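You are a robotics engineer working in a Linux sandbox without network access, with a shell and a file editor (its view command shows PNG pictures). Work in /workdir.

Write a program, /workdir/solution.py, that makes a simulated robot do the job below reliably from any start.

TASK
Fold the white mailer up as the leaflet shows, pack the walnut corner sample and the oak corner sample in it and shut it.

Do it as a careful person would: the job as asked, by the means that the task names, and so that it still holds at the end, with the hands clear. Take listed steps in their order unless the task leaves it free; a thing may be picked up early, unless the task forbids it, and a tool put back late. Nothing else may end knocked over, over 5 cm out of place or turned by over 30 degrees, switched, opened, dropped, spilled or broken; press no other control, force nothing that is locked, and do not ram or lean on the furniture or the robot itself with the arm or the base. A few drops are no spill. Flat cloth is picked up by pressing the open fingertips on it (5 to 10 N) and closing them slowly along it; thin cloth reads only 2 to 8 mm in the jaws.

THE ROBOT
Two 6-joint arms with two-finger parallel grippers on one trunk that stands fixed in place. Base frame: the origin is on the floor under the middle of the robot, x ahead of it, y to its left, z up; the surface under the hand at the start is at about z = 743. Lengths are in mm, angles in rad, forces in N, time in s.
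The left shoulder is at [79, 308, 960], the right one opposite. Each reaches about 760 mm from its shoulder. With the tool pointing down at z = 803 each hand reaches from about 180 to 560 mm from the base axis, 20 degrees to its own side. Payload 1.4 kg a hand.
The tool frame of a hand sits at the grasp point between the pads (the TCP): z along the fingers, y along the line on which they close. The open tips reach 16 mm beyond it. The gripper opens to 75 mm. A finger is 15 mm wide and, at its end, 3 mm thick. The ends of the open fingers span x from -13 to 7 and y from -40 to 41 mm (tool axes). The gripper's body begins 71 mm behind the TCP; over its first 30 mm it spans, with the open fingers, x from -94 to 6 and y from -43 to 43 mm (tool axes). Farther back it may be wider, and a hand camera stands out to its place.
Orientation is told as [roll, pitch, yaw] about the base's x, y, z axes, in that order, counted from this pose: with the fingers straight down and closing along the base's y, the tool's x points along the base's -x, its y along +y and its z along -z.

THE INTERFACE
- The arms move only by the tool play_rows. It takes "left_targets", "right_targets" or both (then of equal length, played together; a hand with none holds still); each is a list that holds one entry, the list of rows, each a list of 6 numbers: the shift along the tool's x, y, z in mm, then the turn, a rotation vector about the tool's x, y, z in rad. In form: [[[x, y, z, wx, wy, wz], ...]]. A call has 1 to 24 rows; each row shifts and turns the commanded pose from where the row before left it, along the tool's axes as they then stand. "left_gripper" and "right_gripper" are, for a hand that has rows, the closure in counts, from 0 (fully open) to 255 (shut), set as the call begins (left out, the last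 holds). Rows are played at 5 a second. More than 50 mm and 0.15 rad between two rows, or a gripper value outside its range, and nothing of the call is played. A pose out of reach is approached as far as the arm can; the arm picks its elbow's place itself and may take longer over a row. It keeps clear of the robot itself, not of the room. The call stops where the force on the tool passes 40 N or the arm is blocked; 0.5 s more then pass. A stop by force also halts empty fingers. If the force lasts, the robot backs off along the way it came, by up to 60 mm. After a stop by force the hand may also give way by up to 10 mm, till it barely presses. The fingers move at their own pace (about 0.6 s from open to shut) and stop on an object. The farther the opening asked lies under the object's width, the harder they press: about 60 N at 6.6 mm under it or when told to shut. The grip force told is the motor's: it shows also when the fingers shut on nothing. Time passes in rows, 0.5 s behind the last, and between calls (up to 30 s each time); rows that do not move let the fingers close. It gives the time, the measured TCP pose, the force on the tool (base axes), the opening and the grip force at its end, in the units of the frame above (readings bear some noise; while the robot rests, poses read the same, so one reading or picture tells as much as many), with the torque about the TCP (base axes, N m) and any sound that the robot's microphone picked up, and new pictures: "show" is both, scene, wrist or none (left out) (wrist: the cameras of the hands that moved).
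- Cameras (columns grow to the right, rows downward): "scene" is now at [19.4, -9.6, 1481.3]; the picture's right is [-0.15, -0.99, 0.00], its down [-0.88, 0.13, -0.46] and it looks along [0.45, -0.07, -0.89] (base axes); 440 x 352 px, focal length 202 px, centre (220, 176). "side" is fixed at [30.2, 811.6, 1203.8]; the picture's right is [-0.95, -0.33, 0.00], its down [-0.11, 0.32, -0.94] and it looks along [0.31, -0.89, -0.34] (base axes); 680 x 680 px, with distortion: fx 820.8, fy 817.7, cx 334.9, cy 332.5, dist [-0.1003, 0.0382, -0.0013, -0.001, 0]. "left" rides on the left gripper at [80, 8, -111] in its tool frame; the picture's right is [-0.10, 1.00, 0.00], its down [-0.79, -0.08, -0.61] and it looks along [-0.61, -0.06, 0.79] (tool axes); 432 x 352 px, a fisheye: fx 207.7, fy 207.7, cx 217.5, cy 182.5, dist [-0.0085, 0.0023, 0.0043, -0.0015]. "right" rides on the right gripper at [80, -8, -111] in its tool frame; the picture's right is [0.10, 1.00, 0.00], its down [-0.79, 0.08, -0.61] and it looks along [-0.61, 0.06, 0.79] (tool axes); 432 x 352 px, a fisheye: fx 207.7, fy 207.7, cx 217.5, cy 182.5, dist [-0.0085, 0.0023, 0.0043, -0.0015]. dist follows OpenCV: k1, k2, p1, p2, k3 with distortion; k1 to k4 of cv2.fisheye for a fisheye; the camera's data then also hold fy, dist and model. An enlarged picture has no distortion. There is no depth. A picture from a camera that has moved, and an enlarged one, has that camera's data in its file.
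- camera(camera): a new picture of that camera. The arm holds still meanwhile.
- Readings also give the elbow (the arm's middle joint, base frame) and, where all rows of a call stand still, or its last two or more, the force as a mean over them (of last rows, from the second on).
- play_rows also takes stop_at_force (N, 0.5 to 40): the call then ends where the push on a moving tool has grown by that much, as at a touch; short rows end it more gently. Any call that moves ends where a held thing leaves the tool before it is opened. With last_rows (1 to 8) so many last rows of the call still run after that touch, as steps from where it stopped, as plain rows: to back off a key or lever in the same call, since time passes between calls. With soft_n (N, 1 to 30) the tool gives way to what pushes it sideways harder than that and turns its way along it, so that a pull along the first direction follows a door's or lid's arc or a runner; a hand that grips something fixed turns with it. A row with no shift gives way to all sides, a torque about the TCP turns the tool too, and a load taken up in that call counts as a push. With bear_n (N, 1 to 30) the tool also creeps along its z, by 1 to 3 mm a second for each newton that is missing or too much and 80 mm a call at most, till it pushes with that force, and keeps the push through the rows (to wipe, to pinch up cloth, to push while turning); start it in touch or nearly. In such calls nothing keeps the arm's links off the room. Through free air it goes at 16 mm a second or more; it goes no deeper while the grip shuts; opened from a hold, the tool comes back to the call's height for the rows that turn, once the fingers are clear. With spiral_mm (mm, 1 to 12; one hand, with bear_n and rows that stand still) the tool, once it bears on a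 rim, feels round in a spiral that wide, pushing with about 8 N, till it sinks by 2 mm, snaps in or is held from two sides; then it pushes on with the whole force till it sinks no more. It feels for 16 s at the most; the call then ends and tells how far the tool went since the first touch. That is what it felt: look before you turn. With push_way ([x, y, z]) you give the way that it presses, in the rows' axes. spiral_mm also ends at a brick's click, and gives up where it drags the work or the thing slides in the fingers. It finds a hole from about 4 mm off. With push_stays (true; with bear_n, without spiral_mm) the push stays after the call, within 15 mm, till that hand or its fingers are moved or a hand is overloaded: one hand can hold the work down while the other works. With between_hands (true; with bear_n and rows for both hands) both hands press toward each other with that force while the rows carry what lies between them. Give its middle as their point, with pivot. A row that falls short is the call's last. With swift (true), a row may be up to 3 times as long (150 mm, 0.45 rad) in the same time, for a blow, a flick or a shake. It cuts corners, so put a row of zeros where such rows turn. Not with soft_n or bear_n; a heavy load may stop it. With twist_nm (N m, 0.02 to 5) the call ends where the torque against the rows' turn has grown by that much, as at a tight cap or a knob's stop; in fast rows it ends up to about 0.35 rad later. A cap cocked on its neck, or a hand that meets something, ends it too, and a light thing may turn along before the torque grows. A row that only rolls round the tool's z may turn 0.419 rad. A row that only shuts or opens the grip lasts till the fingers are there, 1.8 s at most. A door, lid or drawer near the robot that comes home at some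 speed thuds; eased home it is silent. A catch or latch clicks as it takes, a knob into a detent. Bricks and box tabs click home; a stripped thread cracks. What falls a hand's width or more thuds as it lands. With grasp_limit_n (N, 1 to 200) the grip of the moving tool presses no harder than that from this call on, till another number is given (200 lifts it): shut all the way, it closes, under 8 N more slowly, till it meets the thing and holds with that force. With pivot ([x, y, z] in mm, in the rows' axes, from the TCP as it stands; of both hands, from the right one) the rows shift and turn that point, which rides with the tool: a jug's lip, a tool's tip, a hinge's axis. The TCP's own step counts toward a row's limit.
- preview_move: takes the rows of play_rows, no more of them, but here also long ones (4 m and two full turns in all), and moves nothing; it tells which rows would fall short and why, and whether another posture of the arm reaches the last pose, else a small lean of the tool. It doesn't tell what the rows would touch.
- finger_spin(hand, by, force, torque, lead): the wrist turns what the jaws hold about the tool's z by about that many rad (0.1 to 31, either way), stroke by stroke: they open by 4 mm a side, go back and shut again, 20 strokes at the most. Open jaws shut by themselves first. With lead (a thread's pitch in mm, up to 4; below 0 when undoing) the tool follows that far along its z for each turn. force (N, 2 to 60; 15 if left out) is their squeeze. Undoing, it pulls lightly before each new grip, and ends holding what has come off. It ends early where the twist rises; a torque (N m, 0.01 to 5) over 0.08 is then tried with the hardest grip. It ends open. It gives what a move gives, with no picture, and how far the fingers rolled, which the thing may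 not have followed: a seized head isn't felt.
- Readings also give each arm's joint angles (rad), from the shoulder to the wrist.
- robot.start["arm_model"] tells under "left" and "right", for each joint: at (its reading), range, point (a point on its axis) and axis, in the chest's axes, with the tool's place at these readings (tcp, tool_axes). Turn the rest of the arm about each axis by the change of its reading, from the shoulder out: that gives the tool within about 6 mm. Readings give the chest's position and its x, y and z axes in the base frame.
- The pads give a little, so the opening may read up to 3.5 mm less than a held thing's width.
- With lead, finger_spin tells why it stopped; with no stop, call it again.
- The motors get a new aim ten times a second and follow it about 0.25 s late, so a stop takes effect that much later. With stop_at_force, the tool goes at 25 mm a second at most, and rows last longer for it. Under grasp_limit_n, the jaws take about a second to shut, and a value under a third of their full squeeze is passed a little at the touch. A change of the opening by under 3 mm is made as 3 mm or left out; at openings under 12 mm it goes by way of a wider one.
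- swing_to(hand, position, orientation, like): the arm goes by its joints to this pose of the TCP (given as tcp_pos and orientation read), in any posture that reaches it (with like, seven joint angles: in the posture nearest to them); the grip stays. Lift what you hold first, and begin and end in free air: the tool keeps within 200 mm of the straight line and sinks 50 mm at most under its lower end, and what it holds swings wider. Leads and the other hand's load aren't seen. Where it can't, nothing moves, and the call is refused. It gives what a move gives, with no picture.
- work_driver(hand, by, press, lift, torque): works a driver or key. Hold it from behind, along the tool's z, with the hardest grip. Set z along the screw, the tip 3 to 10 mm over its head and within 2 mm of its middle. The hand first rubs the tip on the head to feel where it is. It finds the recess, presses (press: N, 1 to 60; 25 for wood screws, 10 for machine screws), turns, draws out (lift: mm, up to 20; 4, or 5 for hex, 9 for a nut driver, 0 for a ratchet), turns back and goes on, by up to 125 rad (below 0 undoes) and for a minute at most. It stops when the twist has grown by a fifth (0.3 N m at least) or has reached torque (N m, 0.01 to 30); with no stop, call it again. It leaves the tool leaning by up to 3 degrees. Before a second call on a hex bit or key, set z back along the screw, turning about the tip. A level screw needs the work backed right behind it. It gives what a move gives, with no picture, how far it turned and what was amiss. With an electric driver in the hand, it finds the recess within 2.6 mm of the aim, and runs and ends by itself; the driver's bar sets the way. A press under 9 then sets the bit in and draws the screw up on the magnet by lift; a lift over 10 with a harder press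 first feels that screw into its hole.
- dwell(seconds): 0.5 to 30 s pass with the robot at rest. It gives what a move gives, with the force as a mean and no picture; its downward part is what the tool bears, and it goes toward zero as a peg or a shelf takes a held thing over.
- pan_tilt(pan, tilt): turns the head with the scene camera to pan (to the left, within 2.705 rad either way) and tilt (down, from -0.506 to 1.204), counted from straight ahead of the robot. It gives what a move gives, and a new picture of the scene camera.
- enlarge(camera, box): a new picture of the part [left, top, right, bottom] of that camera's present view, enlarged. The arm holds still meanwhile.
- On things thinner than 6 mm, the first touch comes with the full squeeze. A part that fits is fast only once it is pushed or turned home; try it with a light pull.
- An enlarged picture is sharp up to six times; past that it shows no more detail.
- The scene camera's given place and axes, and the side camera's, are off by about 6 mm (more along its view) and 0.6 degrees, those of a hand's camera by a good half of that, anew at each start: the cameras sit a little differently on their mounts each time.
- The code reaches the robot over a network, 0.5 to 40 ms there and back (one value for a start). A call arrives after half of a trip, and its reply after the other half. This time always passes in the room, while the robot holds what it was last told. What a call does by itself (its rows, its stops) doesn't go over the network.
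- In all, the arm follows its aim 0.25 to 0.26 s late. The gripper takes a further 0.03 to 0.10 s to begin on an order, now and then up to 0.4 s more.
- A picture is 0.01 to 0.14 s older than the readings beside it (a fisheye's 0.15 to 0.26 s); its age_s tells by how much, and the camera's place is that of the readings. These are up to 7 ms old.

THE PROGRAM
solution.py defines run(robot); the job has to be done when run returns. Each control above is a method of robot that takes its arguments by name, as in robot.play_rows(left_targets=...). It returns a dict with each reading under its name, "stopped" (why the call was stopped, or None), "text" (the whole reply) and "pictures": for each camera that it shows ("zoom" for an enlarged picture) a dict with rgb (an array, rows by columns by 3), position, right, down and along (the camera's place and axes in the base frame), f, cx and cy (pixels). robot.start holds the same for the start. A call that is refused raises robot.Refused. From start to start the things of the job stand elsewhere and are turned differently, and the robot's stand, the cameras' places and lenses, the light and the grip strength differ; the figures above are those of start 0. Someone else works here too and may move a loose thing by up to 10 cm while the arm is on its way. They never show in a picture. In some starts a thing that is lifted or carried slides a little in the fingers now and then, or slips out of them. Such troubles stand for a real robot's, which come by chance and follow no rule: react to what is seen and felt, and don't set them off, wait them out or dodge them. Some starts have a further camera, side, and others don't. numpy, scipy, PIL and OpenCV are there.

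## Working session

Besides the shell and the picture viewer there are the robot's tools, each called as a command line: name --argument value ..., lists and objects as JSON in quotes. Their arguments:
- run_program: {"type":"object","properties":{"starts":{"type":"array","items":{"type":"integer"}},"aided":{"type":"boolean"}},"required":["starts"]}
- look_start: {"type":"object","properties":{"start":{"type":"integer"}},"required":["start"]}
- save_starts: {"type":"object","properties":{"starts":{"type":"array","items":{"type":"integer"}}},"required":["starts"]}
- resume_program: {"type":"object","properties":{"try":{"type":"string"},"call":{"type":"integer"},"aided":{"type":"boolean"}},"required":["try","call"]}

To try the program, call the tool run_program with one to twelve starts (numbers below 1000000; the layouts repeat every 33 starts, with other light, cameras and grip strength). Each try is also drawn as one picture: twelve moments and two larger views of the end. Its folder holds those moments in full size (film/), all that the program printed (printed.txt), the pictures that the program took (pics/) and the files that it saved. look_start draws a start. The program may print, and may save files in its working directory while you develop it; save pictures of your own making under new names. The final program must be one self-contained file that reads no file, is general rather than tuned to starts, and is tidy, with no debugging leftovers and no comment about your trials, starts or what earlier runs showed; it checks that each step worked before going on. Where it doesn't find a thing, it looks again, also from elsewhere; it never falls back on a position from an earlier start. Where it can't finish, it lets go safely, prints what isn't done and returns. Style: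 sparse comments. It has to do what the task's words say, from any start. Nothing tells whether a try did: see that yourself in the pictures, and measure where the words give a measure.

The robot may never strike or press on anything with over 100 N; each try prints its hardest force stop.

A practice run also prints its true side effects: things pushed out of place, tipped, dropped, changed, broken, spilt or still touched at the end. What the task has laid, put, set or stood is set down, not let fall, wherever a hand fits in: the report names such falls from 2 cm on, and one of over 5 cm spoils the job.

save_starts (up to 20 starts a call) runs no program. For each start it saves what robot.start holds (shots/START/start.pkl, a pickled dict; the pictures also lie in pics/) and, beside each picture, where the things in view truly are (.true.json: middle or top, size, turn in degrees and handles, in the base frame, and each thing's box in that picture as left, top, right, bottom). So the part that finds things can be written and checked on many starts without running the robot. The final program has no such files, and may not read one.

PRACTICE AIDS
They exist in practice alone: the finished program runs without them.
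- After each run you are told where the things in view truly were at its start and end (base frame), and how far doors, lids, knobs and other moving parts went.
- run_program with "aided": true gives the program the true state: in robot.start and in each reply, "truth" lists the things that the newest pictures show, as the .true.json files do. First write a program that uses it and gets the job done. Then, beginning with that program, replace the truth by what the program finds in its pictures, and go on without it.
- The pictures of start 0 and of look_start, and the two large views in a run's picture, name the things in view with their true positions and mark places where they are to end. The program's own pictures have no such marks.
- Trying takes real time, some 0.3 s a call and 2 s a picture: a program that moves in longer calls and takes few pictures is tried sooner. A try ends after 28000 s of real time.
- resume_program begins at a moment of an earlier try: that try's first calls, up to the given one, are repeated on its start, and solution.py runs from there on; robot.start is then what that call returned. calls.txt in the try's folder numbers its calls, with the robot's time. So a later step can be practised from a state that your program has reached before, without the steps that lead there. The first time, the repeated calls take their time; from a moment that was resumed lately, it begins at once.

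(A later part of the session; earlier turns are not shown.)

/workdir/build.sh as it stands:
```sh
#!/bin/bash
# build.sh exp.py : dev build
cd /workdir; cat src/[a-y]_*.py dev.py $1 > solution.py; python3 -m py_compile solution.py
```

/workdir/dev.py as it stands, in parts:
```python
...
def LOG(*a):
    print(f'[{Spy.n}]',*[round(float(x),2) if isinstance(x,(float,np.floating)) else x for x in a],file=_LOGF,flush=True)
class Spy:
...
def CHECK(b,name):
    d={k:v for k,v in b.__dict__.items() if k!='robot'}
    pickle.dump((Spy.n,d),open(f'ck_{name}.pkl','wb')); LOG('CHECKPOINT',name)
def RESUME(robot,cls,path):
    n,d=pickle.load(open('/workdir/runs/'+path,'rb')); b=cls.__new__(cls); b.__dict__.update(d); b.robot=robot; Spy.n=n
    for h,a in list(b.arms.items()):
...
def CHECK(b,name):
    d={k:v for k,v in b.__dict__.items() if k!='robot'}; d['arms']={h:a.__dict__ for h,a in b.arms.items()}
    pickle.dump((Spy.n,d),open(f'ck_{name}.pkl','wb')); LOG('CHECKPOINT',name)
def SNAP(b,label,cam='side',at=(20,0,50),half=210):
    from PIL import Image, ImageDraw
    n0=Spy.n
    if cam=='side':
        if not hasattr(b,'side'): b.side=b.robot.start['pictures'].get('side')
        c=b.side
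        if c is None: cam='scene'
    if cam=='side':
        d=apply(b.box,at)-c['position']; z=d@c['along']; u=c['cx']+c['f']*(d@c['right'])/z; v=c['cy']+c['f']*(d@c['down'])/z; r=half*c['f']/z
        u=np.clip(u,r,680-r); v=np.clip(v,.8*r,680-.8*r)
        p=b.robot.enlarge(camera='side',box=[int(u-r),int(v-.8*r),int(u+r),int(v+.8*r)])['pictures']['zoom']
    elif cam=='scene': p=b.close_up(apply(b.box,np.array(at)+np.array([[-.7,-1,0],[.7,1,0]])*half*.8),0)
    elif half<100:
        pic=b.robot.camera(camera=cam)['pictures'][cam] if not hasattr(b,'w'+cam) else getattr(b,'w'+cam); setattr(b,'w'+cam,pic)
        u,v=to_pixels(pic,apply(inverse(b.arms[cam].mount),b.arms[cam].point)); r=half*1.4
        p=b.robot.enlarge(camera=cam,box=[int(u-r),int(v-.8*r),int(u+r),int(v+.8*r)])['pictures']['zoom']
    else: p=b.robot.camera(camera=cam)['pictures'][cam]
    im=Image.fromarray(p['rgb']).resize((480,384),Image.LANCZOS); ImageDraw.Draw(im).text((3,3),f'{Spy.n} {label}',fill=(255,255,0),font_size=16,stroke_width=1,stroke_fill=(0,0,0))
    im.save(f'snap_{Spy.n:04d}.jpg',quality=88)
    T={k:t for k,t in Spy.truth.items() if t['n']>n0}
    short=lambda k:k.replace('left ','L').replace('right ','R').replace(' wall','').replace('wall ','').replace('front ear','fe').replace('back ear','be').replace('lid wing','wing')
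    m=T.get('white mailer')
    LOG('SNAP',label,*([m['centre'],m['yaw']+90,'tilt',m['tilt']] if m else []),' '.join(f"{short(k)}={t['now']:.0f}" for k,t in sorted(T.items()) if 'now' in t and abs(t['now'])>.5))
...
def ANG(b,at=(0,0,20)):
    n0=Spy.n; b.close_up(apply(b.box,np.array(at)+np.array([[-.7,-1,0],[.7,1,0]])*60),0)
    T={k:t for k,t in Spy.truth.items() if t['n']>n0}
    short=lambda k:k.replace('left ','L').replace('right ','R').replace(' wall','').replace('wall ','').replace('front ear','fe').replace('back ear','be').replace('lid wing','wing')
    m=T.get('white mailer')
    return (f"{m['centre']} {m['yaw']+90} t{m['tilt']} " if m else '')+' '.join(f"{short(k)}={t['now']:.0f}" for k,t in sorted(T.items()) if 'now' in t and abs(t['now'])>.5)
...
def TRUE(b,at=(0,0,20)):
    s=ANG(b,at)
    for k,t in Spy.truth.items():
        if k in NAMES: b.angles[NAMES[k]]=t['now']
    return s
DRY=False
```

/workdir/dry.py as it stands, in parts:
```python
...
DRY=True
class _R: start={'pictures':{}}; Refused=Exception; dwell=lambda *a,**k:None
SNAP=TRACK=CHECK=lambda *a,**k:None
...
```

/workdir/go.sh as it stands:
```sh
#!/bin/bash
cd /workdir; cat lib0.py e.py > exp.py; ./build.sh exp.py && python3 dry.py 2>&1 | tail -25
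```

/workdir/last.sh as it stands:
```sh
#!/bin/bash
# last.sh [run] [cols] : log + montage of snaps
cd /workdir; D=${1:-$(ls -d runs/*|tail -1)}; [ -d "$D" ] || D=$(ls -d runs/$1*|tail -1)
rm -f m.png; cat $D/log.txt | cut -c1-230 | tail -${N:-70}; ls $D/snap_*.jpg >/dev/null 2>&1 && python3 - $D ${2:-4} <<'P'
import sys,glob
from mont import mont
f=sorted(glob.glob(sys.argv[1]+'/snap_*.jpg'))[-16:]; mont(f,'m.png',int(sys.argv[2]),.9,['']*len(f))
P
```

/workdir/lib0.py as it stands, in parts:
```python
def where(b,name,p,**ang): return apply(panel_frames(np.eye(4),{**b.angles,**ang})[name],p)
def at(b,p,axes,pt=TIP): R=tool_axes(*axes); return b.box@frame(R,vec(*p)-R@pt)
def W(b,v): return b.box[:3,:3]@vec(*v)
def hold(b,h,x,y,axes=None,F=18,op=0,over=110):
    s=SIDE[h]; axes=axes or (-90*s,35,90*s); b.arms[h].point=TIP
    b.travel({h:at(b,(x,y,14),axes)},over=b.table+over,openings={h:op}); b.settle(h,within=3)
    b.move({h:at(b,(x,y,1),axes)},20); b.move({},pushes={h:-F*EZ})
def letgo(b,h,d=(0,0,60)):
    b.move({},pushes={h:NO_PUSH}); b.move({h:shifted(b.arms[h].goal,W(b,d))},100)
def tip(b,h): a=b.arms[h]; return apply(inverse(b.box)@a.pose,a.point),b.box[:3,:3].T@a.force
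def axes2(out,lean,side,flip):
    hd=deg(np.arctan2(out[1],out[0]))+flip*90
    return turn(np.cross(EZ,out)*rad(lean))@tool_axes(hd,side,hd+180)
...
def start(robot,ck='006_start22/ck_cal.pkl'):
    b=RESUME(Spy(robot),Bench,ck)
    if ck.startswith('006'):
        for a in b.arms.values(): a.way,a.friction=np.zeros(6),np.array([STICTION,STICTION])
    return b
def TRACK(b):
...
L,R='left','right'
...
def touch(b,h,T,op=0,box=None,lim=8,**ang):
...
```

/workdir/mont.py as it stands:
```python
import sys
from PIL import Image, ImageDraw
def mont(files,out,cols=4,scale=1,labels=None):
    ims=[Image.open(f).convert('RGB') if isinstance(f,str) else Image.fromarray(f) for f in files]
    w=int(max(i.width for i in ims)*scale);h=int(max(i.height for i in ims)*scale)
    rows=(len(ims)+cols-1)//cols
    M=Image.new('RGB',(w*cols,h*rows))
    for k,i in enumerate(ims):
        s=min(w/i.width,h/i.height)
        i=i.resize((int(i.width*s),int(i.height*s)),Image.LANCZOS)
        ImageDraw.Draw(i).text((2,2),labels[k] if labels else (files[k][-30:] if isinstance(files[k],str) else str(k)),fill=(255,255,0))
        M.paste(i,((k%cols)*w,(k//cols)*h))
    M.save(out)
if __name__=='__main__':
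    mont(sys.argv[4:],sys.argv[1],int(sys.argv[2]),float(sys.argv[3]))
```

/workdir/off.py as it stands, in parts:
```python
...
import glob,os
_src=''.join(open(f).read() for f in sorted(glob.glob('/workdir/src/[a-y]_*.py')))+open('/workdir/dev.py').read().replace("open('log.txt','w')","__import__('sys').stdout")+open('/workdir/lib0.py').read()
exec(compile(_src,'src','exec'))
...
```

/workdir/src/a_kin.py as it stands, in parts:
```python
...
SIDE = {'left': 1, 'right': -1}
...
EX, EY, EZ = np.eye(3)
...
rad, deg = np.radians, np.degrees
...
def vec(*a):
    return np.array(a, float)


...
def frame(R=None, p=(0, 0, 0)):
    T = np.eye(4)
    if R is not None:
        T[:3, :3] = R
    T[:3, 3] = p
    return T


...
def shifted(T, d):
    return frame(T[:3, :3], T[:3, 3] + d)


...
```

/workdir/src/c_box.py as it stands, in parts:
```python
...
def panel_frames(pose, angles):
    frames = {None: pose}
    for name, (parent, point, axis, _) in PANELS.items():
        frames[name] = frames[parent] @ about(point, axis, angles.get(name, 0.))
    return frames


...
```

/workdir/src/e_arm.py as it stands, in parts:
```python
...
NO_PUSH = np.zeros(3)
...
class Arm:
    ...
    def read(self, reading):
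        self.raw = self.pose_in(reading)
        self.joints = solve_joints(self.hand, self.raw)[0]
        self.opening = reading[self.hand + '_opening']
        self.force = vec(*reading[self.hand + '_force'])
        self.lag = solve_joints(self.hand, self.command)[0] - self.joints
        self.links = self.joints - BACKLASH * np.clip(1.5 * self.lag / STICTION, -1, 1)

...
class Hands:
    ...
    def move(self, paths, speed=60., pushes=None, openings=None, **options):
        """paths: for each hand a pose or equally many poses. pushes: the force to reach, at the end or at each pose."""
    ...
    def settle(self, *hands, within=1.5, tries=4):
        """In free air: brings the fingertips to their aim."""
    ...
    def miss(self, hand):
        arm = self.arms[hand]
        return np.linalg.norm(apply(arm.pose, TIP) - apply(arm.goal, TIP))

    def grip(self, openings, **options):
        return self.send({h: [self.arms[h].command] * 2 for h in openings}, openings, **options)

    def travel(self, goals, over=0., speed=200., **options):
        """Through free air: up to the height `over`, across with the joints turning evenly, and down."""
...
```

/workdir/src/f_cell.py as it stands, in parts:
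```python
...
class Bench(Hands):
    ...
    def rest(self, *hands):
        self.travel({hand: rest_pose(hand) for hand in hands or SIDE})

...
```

View /workdir/m.png

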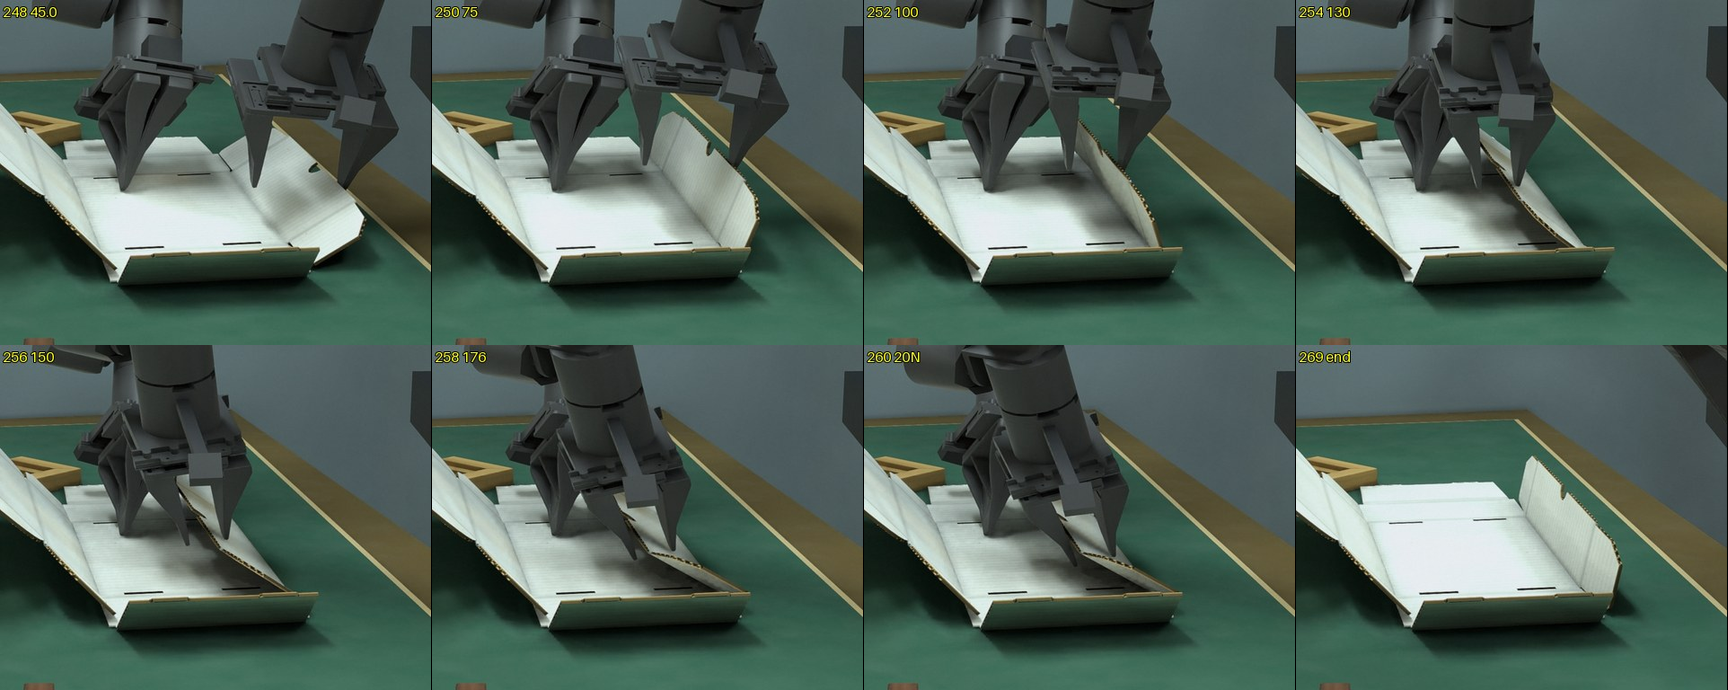

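```bash
cd /workdir
cat >> lib0.py <<'E'
def moment(width,t): return width*(.6+.003*t)
def holder(b,h,x=0,y=40,F=20): s=SIDE[h]; hold(b,h,x,y*s,(-100*s,45,100*s),over=170,F=F)
def run_path(b,h,P,F,ts,speed=50,states=None,op=0,**k):
    if DRY and states:
        for t in ts:
            s=touch(b,h,P(t),op,lim=4,**states(t))
            if s: print('   ',sys._getframe(1).f_code.co_name,t,s)
    b.move({h:[P(t) for t in ts]},speed,pushes={h:[F(t) for t in ts]},**k)
import sys
def back_over(b,t0,S):
    pt=vec(6,0,16); b.arms[L].point=pt
    def P(t,y=84,d=0):
        I=lambda a,c:np.interp(t,a,c)
        return at(b,where(b,'back',(172,y,-3-d),back=t),(I((50,90),(0,-5)),I((50,130),(78,70)),I((50,90),(90,85))),pt)
    F=lambda t:W(b,vec(-np.sin(rad(t)),0,np.cos(rad(t)))*min(moment(211,t),4*max(0,t-t0))/105)
    b.travel({L:P(t0,180,25)},over=b.table+120,openings={L:0}); b.move({L:P(t0,84,25)},80)
    for ts in ((t0,70,85,100),(115,130),(138,144)):
        run_path(b,L,P,F,ts,states=lambda t:dict(back=t)); LOG(tip(b,L)[0],b.miss(L)); S(ts[-1])
    b.move({L:[P(t) for t in (125,105,85,70)]+[P(65,84,10),P(65,190,10)]},100,pushes={L:[NO_PUSH]*6})
def ear(b,h,wall,S,peak=150):
    s=SIDE[h]; N=f'{h} {wall} ear'; sx=1 if wall=='back' else -1; pt=vec(-7,0,16); b.arms[h].point=pt
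    def P(t,d=0):
        return at(b,where(b,N,(sx*96,s*155,-4-d),**{N:t}),(-95*s,np.interp(t,(20,80),(50 if sx>0 else 45,42)),95*s),pt)
    F=lambda t:(b.box@panel_frames(np.eye(4),{**b.angles,N:t})[N])[:3,2]*moment(57,t)/50
    b.travel({h:shifted(P(0,16),W(b,(0,25*s,50)))},over=b.table+130,openings={h:0}); b.move({h:P(0,16)},80)
    for ts in ((0,20,40,60,80,100),(115,130,peak)):
        run_path(b,h,P,F,ts,states=lambda t:{N:t}); S(ts[-1])
    b.move({h:[P(t) for t in (130,110,90,70)]+[shifted(P(70,10),70*EZ)]},100,pushes={h:[NO_PUSH]*5})
E
cat > e.py <<'E'
def run(robot):
    b=start(robot,'031_start22/ck_up.pkl'); TRACK(b); b.angles['back']=54
    S=lambda t:SNAP(b,str(t),'scene',at=(0,40,50),half=200)
    hold(b,R,-10,-205,(90,25,-90),op=70,over=120)
    back_over(b,54,S); letgo(b,R,(0,0,100)); b.rest(); TRACK(b); S('rest'); CHECK(b,'back')
    if DRY: b.angles['back']=77
    holder(b,R)
    for w in ('back','front'): ear(b,L,w,S)
    b.rest(L); S('ears'); TRACK(b); CHECK(b,'ears')
E
./go.sh
```

```text
    back_over 85 tip/lid:1 tip/Lwing:1 fing/Lwing:2
    back_over 100 tip/lid:1 tip/Lwing:3
    back_over 115 tip/lid:0 tip/Lwing:2
    back_over 130 tip/lid:-0 tip/Lwing:2
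    back_over 138 tip/lid:-0 tip/Lwing:2
    back_over 144 tip/lid:-1 tip/Lwing:2
    ear 0 tip/Lback ear:-1
    ear 20 tip/Lback ear:-1
    ear 40 tip/Lback ear:-1
    ear 60 tip/Lback ear:-1
    ear 80 tip/Lback ear:1
    ear 100 tip/Lback ear:2
    ear 115 tip/Lback ear:1
    ear 130 tip/Lback ear:1
    ear 150 tip/Lback ear:1 palm/Lwing:2
    ear 0 tip/Lfront ear:-1
    ear 20 tip/Lfront ear:-1
    ear 40 tip/Lfront ear:-1
    ear 60 tip/Lfront ear:-0
    ear 80 tip/Lfront ear:1
    ear 100 tip/Lfront ear:2
    ear 115 tip/Lfront ear:1
    ear 130 tip/Lfront ear:0
    ear 150 tip/Lfront ear:-1
dry ok
```

resume_program --try "031_start22" --call 270 --aided true

```text
start 22: the program ran to its end; ended at 459 s after 47 calls; force stops 0; side effects: sample mailer is still touched; picture: runs/032_start22/film.png
truly, at the start (base frame, mm): white mailer middle [394.0, 32.0, 758.0], turned -81.0 degrees; walnut corner sample middle [514.0, 326.0, 766.0], turned -88.0 degrees; white mailer inside top [398.0, 32.0, 759.0], turned -81.0 degrees; oak corner sample middle [520.0, -260.0, 766.0], turned -50.0 degrees; white mailer left front ear middle [277.0, 150.0, 758.0], turned to -0.0 degrees (shut 90.0, open 0.0); white mailer left outer wall middle [372.0, 170.0, 758.0], turned to 0.0 degrees (shut 90.0, open 0.0); white mailer left wall top middle [366.0, 204.0, 758.0], turned to -0.0 degrees (shut 90.0, open 0.0); white mailer left inner wall middle [361.0, 238.0, 758.0], turned to -0.0 degrees (shut 90.0, open 0.0); white mailer front wall middle [297.0, 16.0, 758.0], turned to 0.0 degrees (shut 90.0, open 0.0); white mailer left back ear middle [468.0, 180.0, 758.0], turned to 0.0 degrees (shut 90.0, open 0.0); white mailer back wall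 middle [491.0, 47.0, 758.0], turned to 0.0 degrees (shut 90.0, open 0.0); white mailer right front ear middle [320.0, -117.0, 758.0], turned to -0.0 degrees (shut 90.0, open 0.0); white mailer left lid wing middle [568.0, 182.0, 758.0], turned to 0.0 degrees (shut 90.0, open 0.0); white mailer right outer wall middle [416.0, -106.0, 758.0], turned to 0.0 degrees (shut 90.0, open 0.0); white mailer lid middle [586.0, 63.0, 758.0], turned to -0.0 degrees (shut 90.0, open 0.0); packing work board middle [523.0, -49.0, 752.0], turned -81.0 degrees
truly, at the end (base frame, mm): white mailer middle [405.0, -43.0, 758.0], turned -82.0 degrees; walnut corner sample middle [514.0, 326.0, 766.0], turned -88.0 degrees; white mailer inside top [409.0, -43.0, 759.0], turned -82.0 degrees; oak corner sample middle [539.0, -287.0, 766.0], turned -43.0 degrees; white mailer front wall middle [330.0, -54.0, 788.0], turned to 72.9 degrees (shut 90.0, open 0.0); white mailer right outer wall middle [424.0, -182.0, 758.0], turned to 0.0 degrees (shut 90.0, open 0.0); white mailer back wall middle [488.0, -32.0, 784.0], turned to 55.9 degrees (shut 90.0, open 0.0); white mailer right front ear middle [346.0, -187.0, 786.0], turned to -5.1 degrees (shut 90.0, open 0.0); white mailer right back ear middle [506.0, -165.0, 783.0], turned to -1.2 degrees (shut 90.0, open 0.0); packing work board middle [523.0, -49.0, 752.0], turned -81.0 degrees; white mailer right wall top middle [429.0, -216.0, 758.0], turned to -0.2 degrees (shut 90.0, open 0.0); white mailer right inner wall middle [433.0, -250.0, 758.0], turned to 0.2 degrees (shut 90.0, open 0.0); white mailer left front ear middle [342.0, 61.0, 795.0], turned to 76.1 degrees (shut 90.0, open 0.0); white mailer lid middle [541.0, -24.0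, 864.0], turned to 0.7 degrees (shut 90.0, open 0.0); white mailer right lid wing middle [559.0, -143.0, 865.0], turned to -1.1 degrees (shut 90.0, open 0.0); white mailer left outer wall middle [385.0, 95.0, 758.0], turned to 0.0 degrees (shut 90.0, open 0.0)
truly, parts that move: white mailer left front ear turns from 90 (shut) to 0 (open) degrees: -0 at the start, -17.9 to 151.5 on the way, 76.1 at the end; white mailer left outer wall turns from 90 (shut) to 0 (open) degrees: 0 at the start, -1.2 to 0.1 on the way, 0 at the end; white mailer left wall top turns from 90 (shut) to 0 (open) degrees: -0 at the start, -1 to -0 on the way, -0.3 at the end; white mailer left inner wall turns from 90 (shut) to 0 (open) degrees: -0 at the start, -0 to 43 on the way, 43 at the end; white mailer front wall turns from 90 (shut) to 0 (open) degrees: 0 at the start, 0 to 142.8 on the way, 72.9 at the end; white mailer left back ear turns from 90 (shut) to 0 (open) degrees: 0 at the start, -6.3 to 6.8 on the way, -0.4 at the end; white mailer back wall turns from 90 (shut) to 0 (open) degrees: 0 at the start, 0 to 101.3 on the way, 55.9 at the end; white mailer right front ear turns from 90 (shut) to 0 (open) degrees: -0 at the start, -17.9 to 1 on the way, -5.1 at the end
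```

```bash
cd /workdir && ./last.sh
```

```text
[280] [ 45.5  83.5 104.6] 5.66
[281] SNAP 100 [405.0, -43.0, 758.0] 8.0 tilt 0 back=101 Lbe=7 Linner=43 Lwing=1 Ltop=-1 lid=2 Rbe=-1 Rfe=-5
[282] [-2.6 84.5 82.8] 3.65
[283] SNAP 130 [404.0, -43.0, 758.0] 8.0 tilt 0 Lbe=2 Lfe=-5 Lwing=1 Louter=-1 lid=3 Rbe=-1 Rfe=-5 Rwing=-1
[284] [-12.2  83.7  71.6] 8.71
[285] SNAP 144 [404.0, -43.0, 758.0] 8.0 tilt 0 Lbe=-1 Lfe=-5 Lwing=1 lid=5 Rbe=-2 Rfe=-5 Rwing=-7
[292] SNAP rest [404.0, -43.0, 758.0] 8.0 tilt 0 Lfe=-5 Linner=43 Lwing=1 Rbe=-1 Rfe=-5 Rwing=-1
[292] CHECKPOINT back
[303] SNAP 100 [405.0, -43.0, 758.0] 8.0 tilt 0 back=56 front=80 Lfe=-5 Linner=43 Rbe=-1 Rfe=-5
[305] SNAP 150 [405.0, -43.0, 758.0] 8.0 tilt 0 back=56 front=80 Lfe=-5 Lwing=1 Rbe=-1 Rfe=-5
[310] SNAP 100 [405.0, -43.0, 758.0] 8.0 tilt 0 back=56 front=79 Lfe=98 Linner=43 Rbe=-1 Rfe=-5
[312] SNAP 150 [405.0, -43.0, 758.0] 8.0 tilt 0 back=56 front=73 Lfe=151 Linner=43 Rbe=-1 Rfe=-5
[316] SNAP ears [405.0, -43.0, 758.0] 8.0 tilt 0 back=56 front=73 Lfe=76 lid=1 Rbe=-1 Rfe=-5 Rwing=-1
[317] CHECKPOINT ears
```

View /workdir/m.png

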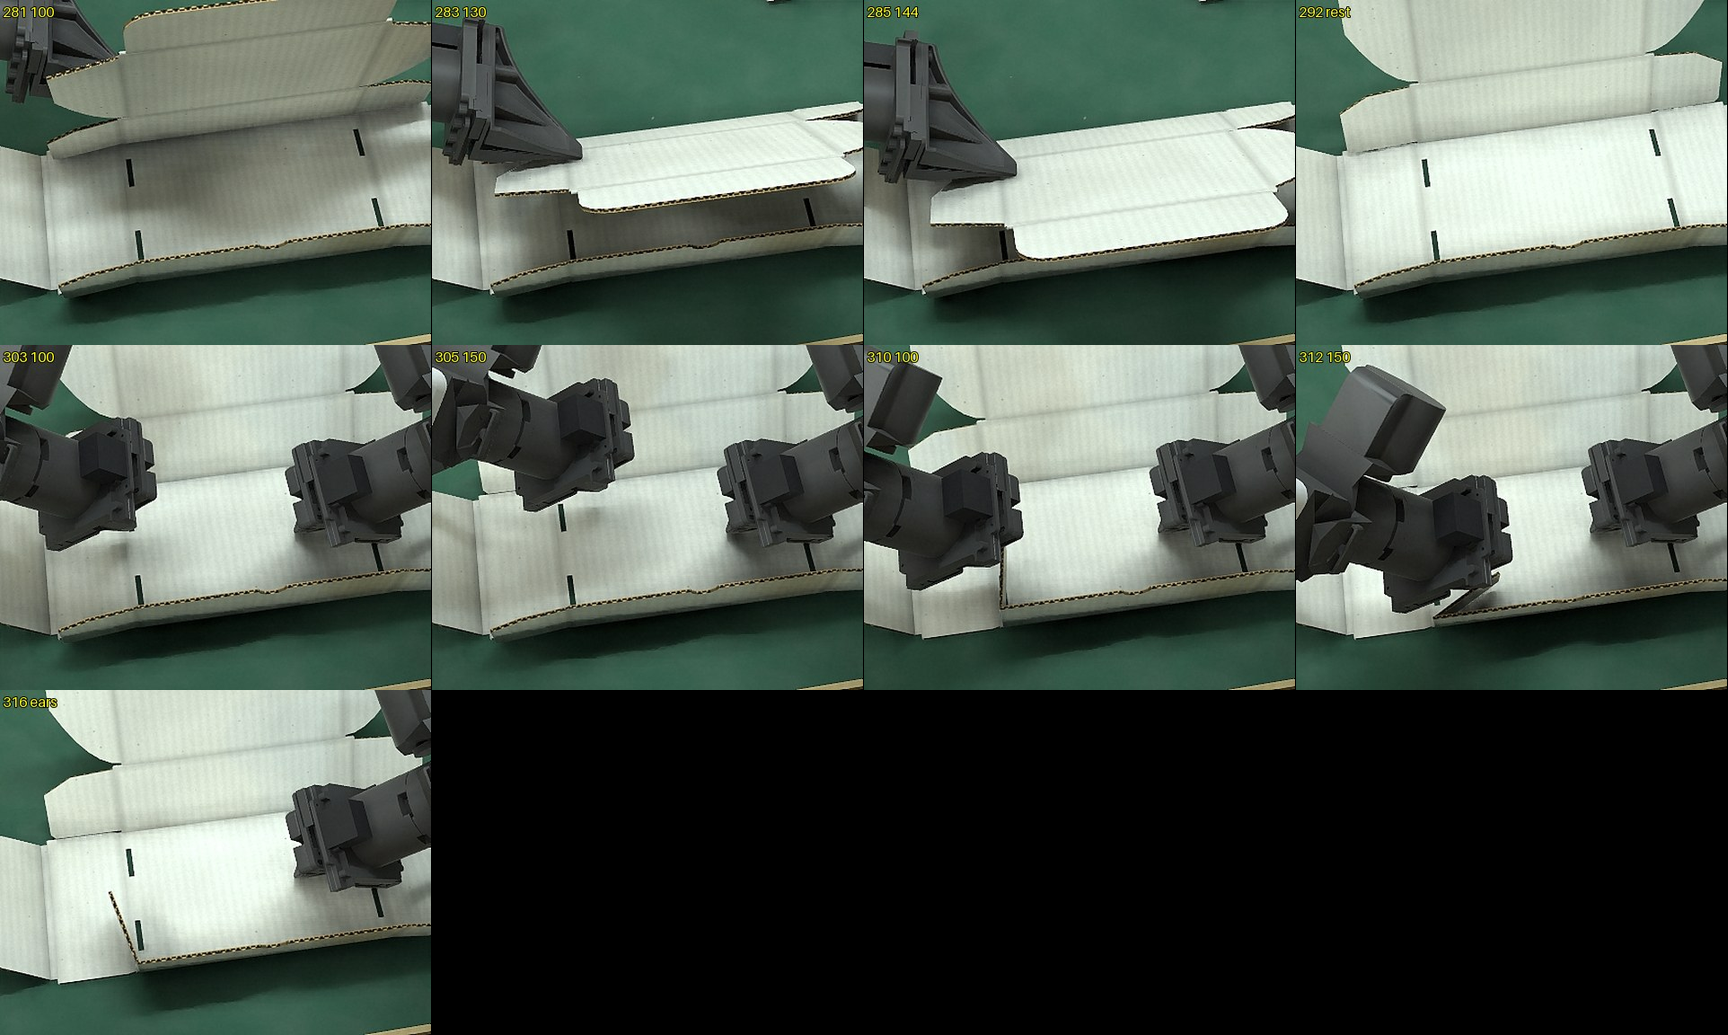

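```bash
cd /workdir && cat > e.py <<'E'
def run(robot):
    b=start(robot,'032_start22/ck_back.pkl'); TRACK(b); t0=56
    S=lambda t:LOG(t,TRUE(b,(60,0,30)))
    S('start')
    hold(b,R,-10,-205,(90,25,-90),op=70,over=120)
    pt=vec(6,0,16); b.arms[L].point=pt
    def P(t,y=84,d=0):
        I=lambda a,c:np.interp(t,a,c)
        return at(b,where(b,'back',(172,y,-3-d),back=t),(I((50,90),(0,-5)),I((50,130),(78,70)),I((50,90),(90,85))),pt)
    F=lambda t:W(b,vec(-np.sin(rad(t)),0,np.cos(rad(t)))*min(moment(211,t),3*max(0,t-t0))/105)
    b.travel({L:P(t0,180,25)},over=b.table+120,openings={L:0}); b.move({L:P(t0,84,25)},80)
    for wait in (.5,30):
        run_path(b,L,P,F,(t0,70,85,100,115,130,138,146)); b.robot.dwell(seconds=wait); SNAP(b,'peak')
        run_path(b,L,P,F,(130,115,100,90),30); S(90)
        for t in (80,72,64,56,48): b.move({L:P(t)},15,pushes={L:NO_PUSH}); S(t)
        for k in range(2): b.robot.dwell(seconds=30); S('wait')
E
./go.sh
```

```text
Traceback (most recent call last):
  File "/workdir/dry.py", line 31, in <module>
    run(_R()); print('dry ok')
    ~~~^^^^^^
  File "/workdir/solution.py", line 992, in run
    run_path(b,L,P,F,(t0,70,85,100,115,130,138,146)); b.robot.dwell(seconds=wait); SNAP(b,'peak')
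                                                      ~~~~~~~~~~~~~^^^^^^^^^^^^^^
  File "/workdir/solution.py", line 709, in g
    Spy.n+=1; r=f(**a); s.note(r)
                        ~~~~~~^^^
  File "/workdir/solution.py", line 705, in note
    for t in r.get('truth') or []: Spy.truth[t['name'].replace('white mailer ','')]=dict(t,n=Spy.n)
             ^^^^^
AttributeError: 'NoneType' object has no attribute 'get'
```

resume_program --try "032_start22" --call 292 --aided true

```text
start 22: the program ran to its end; ended at 621 s after 48 calls; force stops 0; side effects: sample mailer right inner is still touched; picture: runs/033_start22/film.png
truly, at the start (base frame, mm): white mailer middle [394.0, 32.0, 758.0], turned -81.0 degrees; walnut corner sample middle [514.0, 326.0, 766.0], turned -88.0 degrees; white mailer inside top [398.0, 32.0, 759.0], turned -81.0 degrees; oak corner sample middle [520.0, -260.0, 766.0], turned -50.0 degrees; white mailer left front ear middle [277.0, 150.0, 758.0], turned to -0.0 degrees (shut 90.0, open 0.0); white mailer left outer wall middle [372.0, 170.0, 758.0], turned to 0.0 degrees (shut 90.0, open 0.0); white mailer left wall top middle [366.0, 204.0, 758.0], turned to -0.0 degrees (shut 90.0, open 0.0); white mailer left inner wall middle [361.0, 238.0, 758.0], turned to -0.0 degrees (shut 90.0, open 0.0); white mailer front wall middle [297.0, 16.0, 758.0], turned to 0.0 degrees (shut 90.0, open 0.0); white mailer left back ear middle [468.0, 180.0, 758.0], turned to 0.0 degrees (shut 90.0, open 0.0); white mailer back wall middle [491.0, 47.0, 758.0], turned to 0.0 degrees (shut 90.0, open 0.0); white mailer right front ear middle [320.0, -117.0, 758.0], turned to -0.0 degrees (shut 90.0, open 0.0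); white mailer left lid wing middle [568.0, 182.0, 758.0], turned to 0.0 degrees (shut 90.0, open 0.0); white mailer right outer wall middle [416.0, -106.0, 758.0], turned to 0.0 degrees (shut 90.0, open 0.0); white mailer lid middle [586.0, 63.0, 758.0], turned to -0.0 degrees (shut 90.0, open 0.0); packing work board middle [523.0, -49.0, 752.0], turned -81.0 degrees
truly, at the end (base frame, mm): white mailer middle [404.0, -43.0, 758.0], turned -82.0 degrees; walnut corner sample middle [514.0, 326.0, 766.0], turned -88.0 degrees; white mailer inside top [408.0, -43.0, 759.0], turned -82.0 degrees; oak corner sample middle [539.0, -287.0, 766.0], turned -43.0 degrees; white mailer right inner wall middle [433.0, -251.0, 758.0], turned to 0.2 degrees (shut 90.0, open 0.0); white mailer right wall top middle [428.0, -217.0, 758.0], turned to -0.2 degrees (shut 90.0, open 0.0); white mailer left lid wing middle [476.0, 88.0, 885.0], turned to 1.3 degrees (shut 90.0, open 0.0); white mailer right outer wall middle [424.0, -182.0, 758.0], turned to -0.0 degrees (shut 90.0, open 0.0); white mailer left back ear middle [456.0, 100.0, 788.0], turned to 0.8 degrees (shut 90.0, open 0.0); white mailer right front ear middle [349.0, -187.0, 787.0], turned to -5.0 degrees (shut 90.0, open 0.0); white mailer right back ear middle [495.0, -167.0, 787.0], turned to -1.2 degrees (shut 90.0, open 0.0); white mailer lid middle [493.0, -31.0, 884.0], turned to 1.3 degrees (shut 90.0, open 0.0); white mailer back wall middle [476.0, -33.0, 789.0], turned to 78.9 degrees (shut 90.0, open 0.0); packing work board middle [523.0, -49.0, 752.0], turned -81.0 degrees; white mailer tuck flap middle [508.0, -29.0, 975.0], turned to 0.2 degrees (shut 90.0, open 0.0); white mailer left outer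 wall middle [384.0, 95.0, 758.0], turned to 0.2 degrees (shut 90.0, open 0.0)
truly, parts that move: white mailer left front ear turns from 90 (shut) to 0 (open) degrees: -0 at the start, -5.1 to -0 on the way, -5.1 at the end; white mailer left outer wall turns from 90 (shut) to 0 (open) degrees: 0 at the start, -1.2 to 0.2 on the way, 0.2 at the end; white mailer left wall top turns from 90 (shut) to 0 (open) degrees: -0 at the start, -1 to -0 on the way, -0.3 at the end; white mailer left inner wall turns from 90 (shut) to 0 (open) degrees: -0 at the start, -0 to 43 on the way, 43 at the end; white mailer front wall turns from 90 (shut) to 0 (open) degrees: 0 at the start, 0 to 80.4 on the way, 80.4 at the end; white mailer left back ear turns from 90 (shut) to 0 (open) degrees: 0 at the start, -3.7 to 6.8 on the way, 0.8 at the end; white mailer back wall turns from 90 (shut) to 0 (open) degrees: 0 at the start, 0 to 101.3 on the way, 78.9 at the end; white mailer right front ear turns from 90 (shut) to 0 (open) degrees: -0 at the start, -5.1 to -0 on the way, -5 at the end
```

```bash
cd /workdir && ./last.sh | sed 's/\[4[^]]*\]//; s/ [LR][a-z]*=[-0-9]*//g'
```

```text
[294] start  8.0 t0
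[305] SNAP peak  8.0 tilt 0 lid=5
[307] 90  8.0 t0 back=91 lid=2
[309] 80  8.0 t0 back=81 lid=2
[311] 72  8.0 t0 back=76 lid=1
[313] 64  8.0 t0 back=74 lid=1
[315] 56  8.0 t0 back=74 lid=1
[317] 48  8.0 t0 back=74 lid=1
[319] wait  8.0 t0 back=74 lid=1
[321] wait  8.0 t0 back=74 lid=1
[324] SNAP peak  8.0 tilt 0 lid=5
[326] 90  8.0 t0 back=91 lid=2
[328] 80  8.0 t0 back=81 lid=1
[330] 72  8.0 t0 back=79 lid=1
[332] 64  8.0 t0 back=79 lid=1
[334] 56  8.0 t0 back=79 lid=1
[336] 48  8.0 t0 back=79 lid=1
[338] wait  8.0 t0 back=79 lid=1
[340] wait  8.0 t0 back=79 lid=1
```

```bash
cd /workdir
python3 - <<'E'
p='/workdir/dev.py'; s=open(p).read()
s=s.replace("""    pickle.dump((Spy.n,d),open(f'ck_{name}.pkl','wb')); LOG('CHECKPOINT',name)
def SNAP""","""    pickle.dump((Spy.n,d),open(f'ck_{name}.pkl','wb'))
    if isinstance(name,str): LOG('CHECKPOINT',name)
def SNAP""")
s=s.replace("    im.save(f'snap_{Spy.n:04d}.jpg',quality=88)\n","    im.save(f'snap_{Spy.n:04d}.jpg',quality=88); CHECK(b,Spy.n)\n")
open(p,'w').write(s)
p='/workdir/dry.py'; s=open(p).read(); s=s.replace("dwell=lambda *a,**k:None","dwell=lambda *a,**k:{}"); open(p,'w').write(s)
p='/workdir/lib0.py'; s=open(p).read()
s=s.replace("""    b.move({L:[P(t) for t in (125,105,85,70)]+[P(65,84,10),P(65,190,10)]},100,pushes={L:[NO_PUSH]*6})
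""","""    b.robot.dwell(seconds=10); run_path(b,L,P,F,(130,115,100,90),40); b.move({L:[P(80),P(70)]},12,pushes={L:[NO_PUSH]*2})
    b.move({L:[P(62,84,10),P(62,190,10)]},100)
""").replace("for ts in ((t0,70,85,100),(115,130),(138,144)):","for ts in ((t0,70,85,100,115,130,138,147),):")
s=s.replace("""    b.move({h:[P(t) for t in (130,110,90,70)]+[shifted(P(70,10),70*EZ)]},100,pushes={h:[NO_PUSH]*5})
""","""    run_path(b,h,P,F,(135,115,100),40); b.move({h:[P(85),P(70)]},15,pushes={h:[NO_PUSH]*2}); b.move({h:shifted(P(70,10),70*EZ)},100)
""").replace("for ts in ((0,20,40,60,80,100),(115,130,peak)):","for ts in ((0,20,40,60,80,100,115,130,peak),):")
s=s.replace("if s: print('   ',sys","s=' '.join(x for x in s.replace(' ear','ear').split() if not x.startswith('tip') or int(x.split(':')[1])<-1)\n            if s: print('   ',sys")
open(p,'w').write(s)
E
cat >> lib0.py <<'E'
def roll(b,h,S,x=-12):
    s=SIDE[h]; a=b.arms[h]; out=s*EY
    def R_(lean): return axes2(out,lean,-12,-s)
    def P(y,z,lean,pt): R=R_(lean); return b.box@frame(R,vec(x,s*y,z)-R@pt)
    B=lambda op:vec(0,-s*(op/2+1.5),16); A=lambda op:vec(0,s*op/2,16)
    def state(t):
        o=min(t,92); k=max(t-92,0)/2
        return {h+' outer':o,h+' top':k,h+' inner':k}
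    def P1(t):
        p=where(b,h+' inner',(0,s*226,-2),**state(t))
        return P(s*p[1],max(p[2],1),np.interp(t,(20,70,130),(35,18,5)),B(0))
    F=lambda t:W(b,vec(0,-s*np.sin(rad(t)),np.cos(rad(t)))*np.interp(t,(0,15,85,110,270),(0,.8,1.,2.,2.5)))
    a.point=B(0)
    b.travel({h:P(252,10,35,B(0))},over=b.table+120,openings={h:0}); b.settle(h,within=3); b.move({h:P(250,2,35,B(0))},30)
    for ts in ((0,15,30,45),(60,75,90),(110,130,150),(165,180,195)):
        run_path(b,h,P1,F,ts,states=state); LOG(tip(b,h)[0],b.miss(h)); S(ts[-1])
    for t in (195,215,235,255,270):
        p=where(b,h+' inner',(0,s*226,-2),**{h+' outer':90,h+' top':t/2-45,h+' inner':t/2-45}); op=110-s*p[1]
        a.point=A(op); r=b.move({h:P(110,p[2],3,A(op))},30,openings={h:op},pushes={h:-2*EZ}); LOG(t,op,a.opening,r[h+'_grasp_force'],tip(b,h)[0]); S(t)
    r=b.grip({h:0},grasp_limit_n=20); LOG(a.opening,r[h+'_grasp_force']); S('squeeze')
    b.grip({h:30}); S('open')
E
cat > e.py <<'E'
def run(robot):
    b=start(robot,'032_start22/ck_back.pkl'); TRACK(b); b.angles['back']=56
    S=lambda t:SNAP(b,str(t),'scene',at=(0,70,50),half=170)
    hold(b,R,-10,-205,(90,25,-90),op=70,over=120)
    back_over(b,56,lambda t:0); letgo(b,R,(0,0,100)); b.rest(); TRACK(b); S('rest')
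    if DRY: b.angles['back']=77
    holder(b,R,-5,55)
    for w in ('back','front'): ear(b,L,w,lambda t:LOG(ANG(b)),145)
    b.rest(L); TRACK(b); S('ears')
    roll(b,L,S)
E
./go.sh
```

```text
    back_over 56 fing/Lwing:-1
    back_over 70 fing/Lwing:-1
    ear 145 cam/Linner:4
    ear 145 cam/Linner:4
    roll 110 arm/tuck:-2
    roll 130 arm/tuck:-12 palm/Lwing:3
    roll 150 palm/lid:1 arm/tuck:-24 palm/Lwing:1
    roll 165 palm/lid:-1 arm/tuck:-32 palm/Lwing:-1
    roll 180 palm/lid:-0 arm/tuck:-35 palm/Lwing:1
    roll 195 palm/lid:2 arm/lid:-8 arm/tuck:-37 palm/Lwing:2
dry ok
```

```bash
cd /workdir && sed -i 's/def roll(b,h,S,x=-12)/def roll(b,h,S,x=-14)/; s/axes2(out,lean,-12,-s)/axes2(out,lean,-27,-s)/' lib0.py && ./go.sh
```

```text
    back_over 70 fing/Lwing:-1
    ear 145 cam/Linner:4
    ear 145 cam/Linner:4
TIGHT ['run:1013', 'roll:996'] left joint 90 slab 143 board 8 gap 306 [ -1.  56.  87.  62. -33.   9.] [-14. 251.   1.]
    roll 15 fing/Linner:3
    roll 30 fing/Linner:3
    roll 45 fing/Linner:0
TIGHT ['run:1013', 'roll:998', 'run_path:961'] left joint 96 slab 147 board 7 gap 237 [ -4.  57.  87.  60. -35.   6.] [-14. 227.   0.]
    roll 60 fing/Linner:-0 palm/Lwing:1
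    roll 75 fing/Linner:3 palm/Lwing:-1
    roll 90 palm/lid:-1 fing/Linner:3 palm/Lwing:-1
TIGHT ['run:1013', 'roll:998', 'run_path:961'] left joint 3 slab 202 board 143 gap 153 [-24.  55.  54.  87. -23. -24.] [-14. 112. 117.]
    roll 110 palm/lid:-1 neck/lid:-0 neck/tuck:-1 arm/tuck:-5 fing/Linner:1 palm/Lwing:-0 neck/Lwing:1
    roll 130 palm/lid:0 neck/lid:-1 neck/tuck:-1 arm/tuck:-5 palm/Lwing:-1 neck/Lwing:0
    roll 150 palm/lid:-1 neck/lid:-1 neck/tuck:-1 arm/tuck:-6 palm/Lwing:-0 neck/Lwing:4
TIGHT ['run:1013', 'roll:998', 'run_path:961'] left joint -70 slab 147 board 132 gap 89 [-30.  78.  14. 107. -18. -33.] [-14.  70. 101.]
    roll 165 palm/lid:-1 neck/lid:-1 arm/lid:3 neck/tuck:-1 arm/tuck:-4 palm/Lwing:-1 neck/Lwing:3
    roll 180 palm/lid:-1 neck/lid:-1 arm/lid:0 neck/tuck:-1 arm/tuck:-1 palm/Lwing:1
    roll 195 palm/lid:-1 neck/lid:-1 arm/lid:3 neck/tuck:-1 arm/tuck:-13 palm/Lwing:-1 neck/Lwing:-0
TIGHT ['run:1013', 'roll:998', 'run_path:961'] left joint -67 slab 144 board 125 gap 71 [-31.  78.  14. 106. -19. -34.] [-17.  66.  94.]
TIGHT ['run:1013', 'roll:1001'] left joint -51 slab 134 board 87 gap 66 [-32.  82.  14. 102. -19. -34.] [-16.  57.  56.]
TIGHT ['run:1013', 'roll:1001'] left joint -15 slab 161 board 91 gap 91 [-30.  71.  36.  92. -17. -33.] [-14.  83.  58.]
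TIGHT ['run:1013', 'roll:1001'] left joint -2 slab 162 board 74 gap 97 [-29.  71.  40.  89. -17. -33.] [-14.  86.  42.]
TIGHT ['run:1013', 'roll:1001'] left joint 10 slab 163 board 61 gap 103 [-29.  71.  44.  85. -16. -32.] [-14.  91.  28.]
dry ok
```

```bash
cd /workdir && sed -i 's/axes2(out,lean,-27,-s)/axes2(out,lean,12,-s)/' lib0.py && ./go.sh
```

```text
    back_over 56 fing/Lwing:-1
    back_over 70 fing/Lwing:-1
    ear 145 cam/Linner:4
    ear 145 cam/Linner:4
dry ok
```

resume_program --try "032_start22" --call 292 --aided true

```text
start 22: the program ran to its end; ended at 539 s after 71 calls; force stops 0; side effects: sample mailer is still touched; sample mailer left front ear is still touched; picture: runs/034_start22/film.png
truly, at the start (base frame, mm): white mailer middle [394.0, 32.0, 758.0], turned -81.0 degrees; walnut corner sample middle [514.0, 326.0, 766.0], turned -88.0 degrees; white mailer inside top [398.0, 32.0, 759.0], turned -81.0 degrees; oak corner sample middle [520.0, -260.0, 766.0], turned -50.0 degrees; white mailer left front ear middle [277.0, 150.0, 758.0], turned to -0.0 degrees (shut 90.0, open 0.0); white mailer left outer wall middle [372.0, 170.0, 758.0], turned to 0.0 degrees (shut 90.0, open 0.0); white mailer left wall top middle [366.0, 204.0, 758.0], turned to -0.0 degrees (shut 90.0, open 0.0); white mailer left inner wall middle [361.0, 238.0, 758.0], turned to -0.0 degrees (shut 90.0, open 0.0); white mailer front wall middle [297.0, 16.0, 758.0], turned to 0.0 degrees (shut 90.0, open 0.0); white mailer left back ear middle [468.0, 180.0, 758.0], turned to 0.0 degrees (shut 90.0, open 0.0); white mailer back wall middle [491.0, 47.0, 758.0], turned to 0.0 degrees (shut 90.0, open 0.0); white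 mailer right front ear middle [320.0, -117.0, 758.0], turned to -0.0 degrees (shut 90.0, open 0.0); white mailer left lid wing middle [568.0, 182.0, 758.0], turned to 0.0 degrees (shut 90.0, open 0.0); white mailer right outer wall middle [416.0, -106.0, 758.0], turned to 0.0 degrees (shut 90.0, open 0.0); white mailer lid middle [586.0, 63.0, 758.0], turned to -0.0 degrees (shut 90.0, open 0.0); packing work board middle [523.0, -49.0, 752.0], turned -81.0 degrees
truly, at the end (base frame, mm): white mailer middle [404.0, -43.0, 758.0], turned -82.0 degrees; walnut corner sample middle [514.0, 326.0, 766.0], turned -88.0 degrees; white mailer inside top [408.0, -42.0, 759.0], turned -82.0 degrees; oak corner sample middle [539.0, -287.0, 766.0], turned -43.0 degrees; white mailer left front ear middle [336.0, 71.0, 794.0], turned to 53.8 degrees (shut 90.0, open 0.0); white mailer left outer wall middle [385.0, 96.0, 758.0], turned to -0.0 degrees (shut 90.0, open 0.0); white mailer left back ear middle [439.0, 77.0, 796.0], turned to 72.7 degrees (shut 90.0, open 0.0); white mailer right outer wall middle [424.0, -181.0, 758.0], turned to 0.0 degrees (shut 90.0, open 0.0); white mailer left wall top middle [380.0, 130.0, 758.0], turned to 1.0 degrees (shut 90.0, open 0.0); white mailer front wall middle [330.0, -53.0, 788.0], turned to 73.3 degrees (shut 90.0, open 0.0); white mailer right front ear middle [346.0, -187.0, 786.0], turned to -5.1 degrees (shut 90.0, open 0.0); white mailer left inner wall middle [377.0, 154.0, 781.0], turned to 47.2 degrees (shut 90.0, open 0.0); white mailer right wall top middle [429.0, -216.0, 758.0], turned to -0.2 degrees (shut 90.0, open 0.0); white mailer back wall middle [481.0, -32.0, 788.0], turned to 69.3 degrees (shut 90.0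, open 0.0); white mailer right back ear middle [500.0, -166.0, 786.0], turned to -1.3 degrees (shut 90.0, open 0.0); packing work board middle [523.0, -49.0, 752.0], turned -81.0 degrees
truly, parts that move: white mailer left front ear turns from 90 (shut) to 0 (open) degrees: -0 at the start, -5.1 to 145.2 on the way, 53.8 at the end; white mailer left outer wall turns from 90 (shut) to 0 (open) degrees: 0 at the start, 0 to 0.3 on the way, -0 at the end; white mailer left wall top turns from 90 (shut) to 0 (open) degrees: -0 at the start, -0.4 to 1 on the way, 1 at the end; white mailer left inner wall turns from 90 (shut) to 0 (open) degrees: -0 at the start, -0 to 47.2 on the way, 47.2 at the end; white mailer front wall turns from 90 (shut) to 0 (open) degrees: 0 at the start, 0 to 80.4 on the way, 73.3 at the end; white mailer left back ear turns from 90 (shut) to 0 (open) degrees: 0 at the start, -4.2 to 142.7 on the way, 72.7 at the end; white mailer back wall turns from 90 (shut) to 0 (open) degrees: 0 at the start, 0 to 91 on the way, 69.3 at the end; white mailer right front ear turns from 90 (shut) to 0 (open) degrees: -0 at the start, -5.1 to -0 on the way, -5.1 at the end
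```

```bash
cd /workdir && ./last.sh | sed 's/ R[a-z]*=[-0-9]*//g'
```

```text
[302] [-13.9  84.2  70.5] 12.45
[312] SNAP rest [404.0, -43.0, 758.0] 8.0 tilt 0 Lfe=-5 Linner=43 Lwing=2
[323] [404.0, -43.0, 758.0] 8.0 t0 back=69 front=80 Lbe=143 Linner=43 Lwing=2 lid=1
[330] [404.0, -43.0, 758.0] 8.0 t0 back=69 front=73 Lbe=73 Lfe=145 Linner=43
[337] SNAP ears [404.0, -43.0, 758.0] 8.0 tilt 0 back=69 front=73 Lbe=73 Lfe=75 lid=1
[342] [-12.  187.7  89.3] 9.27
[343] SNAP 45 [404.0, -43.0, 758.0] 8.0 tilt 0 back=69 front=73 Lbe=73 Lfe=75 Linner=47 Ltop=1
[344] [-13.2 103.3 119.4] 7.09
[345] SNAP 90 [404.0, -43.0, 758.0] 8.0 tilt 0 back=69 front=73 Lbe=73 Lfe=75 Lwing=2
[346] [-16.   56.5  89.4] 7.88
[347] SNAP 150 [404.0, -43.0, 758.0] 8.0 tilt 0 back=69 front=73 Lbe=73 Lfe=75 lid=1
[348] [-20.9  59.5  50.7] 10.73
[349] SNAP 195 [404.0, -43.0, 758.0] 8.0 tilt 0 back=69 front=73 Lbe=73 Lfe=75 Ltop=1
[350] 195 53.9 54.3 0.1 [-16.1 109.4  53. ]
[351] SNAP 195 [404.0, -43.0, 758.0] 8.0 tilt 0 back=69 front=73 Lbe=73 Lfe=75 Linner=47 Ltop=1
[352] 215 48.13 48.3 0.1 [-16.7 111.2  37.9]
[353] SNAP 215 [404.0, -43.0, 758.0] 8.0 tilt 0 back=69 front=73 Lbe=73 Lfe=75 Linner=47 Ltop=1
[354] 235 37.3 39.1 0.0 [-16.7 111.5  25.6]
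[355] SNAP 235 [404.0, -43.0, 758.0] 8.0 tilt 0 back=69 front=73 Lbe=73 Lfe=68 Linner=47 Ltop=1
[356] 255 22.77 24.3 0.0 [-18.8 112.9  14.5]
[357] SNAP 255 [404.0, -43.0, 758.0] 8.0 tilt 0 back=69 front=73 Lbe=73 Lfe=60 Linner=47 Ltop=1
[358] 270 10.5 12.2 0.1 [-17.7 112.2  11.9]
[359] SNAP 270 [404.0, -43.0, 758.0] 8.0 tilt 0 back=69 front=73 Lbe=73 Lfe=58 Linner=47 Ltop=1
[360] 0.0 40.3
[361] SNAP squeeze [404.0, -43.0, 758.0] 8.0 tilt 0 back=69 front=73 Lbe=73 Lfe=58 Linner=47 Ltop=1
[363] SNAP open [404.0, -43.0, 758.0] 8.0 tilt 0 back=69 front=73 Lbe=73 Lfe=54 Linner=47 Ltop=1
```

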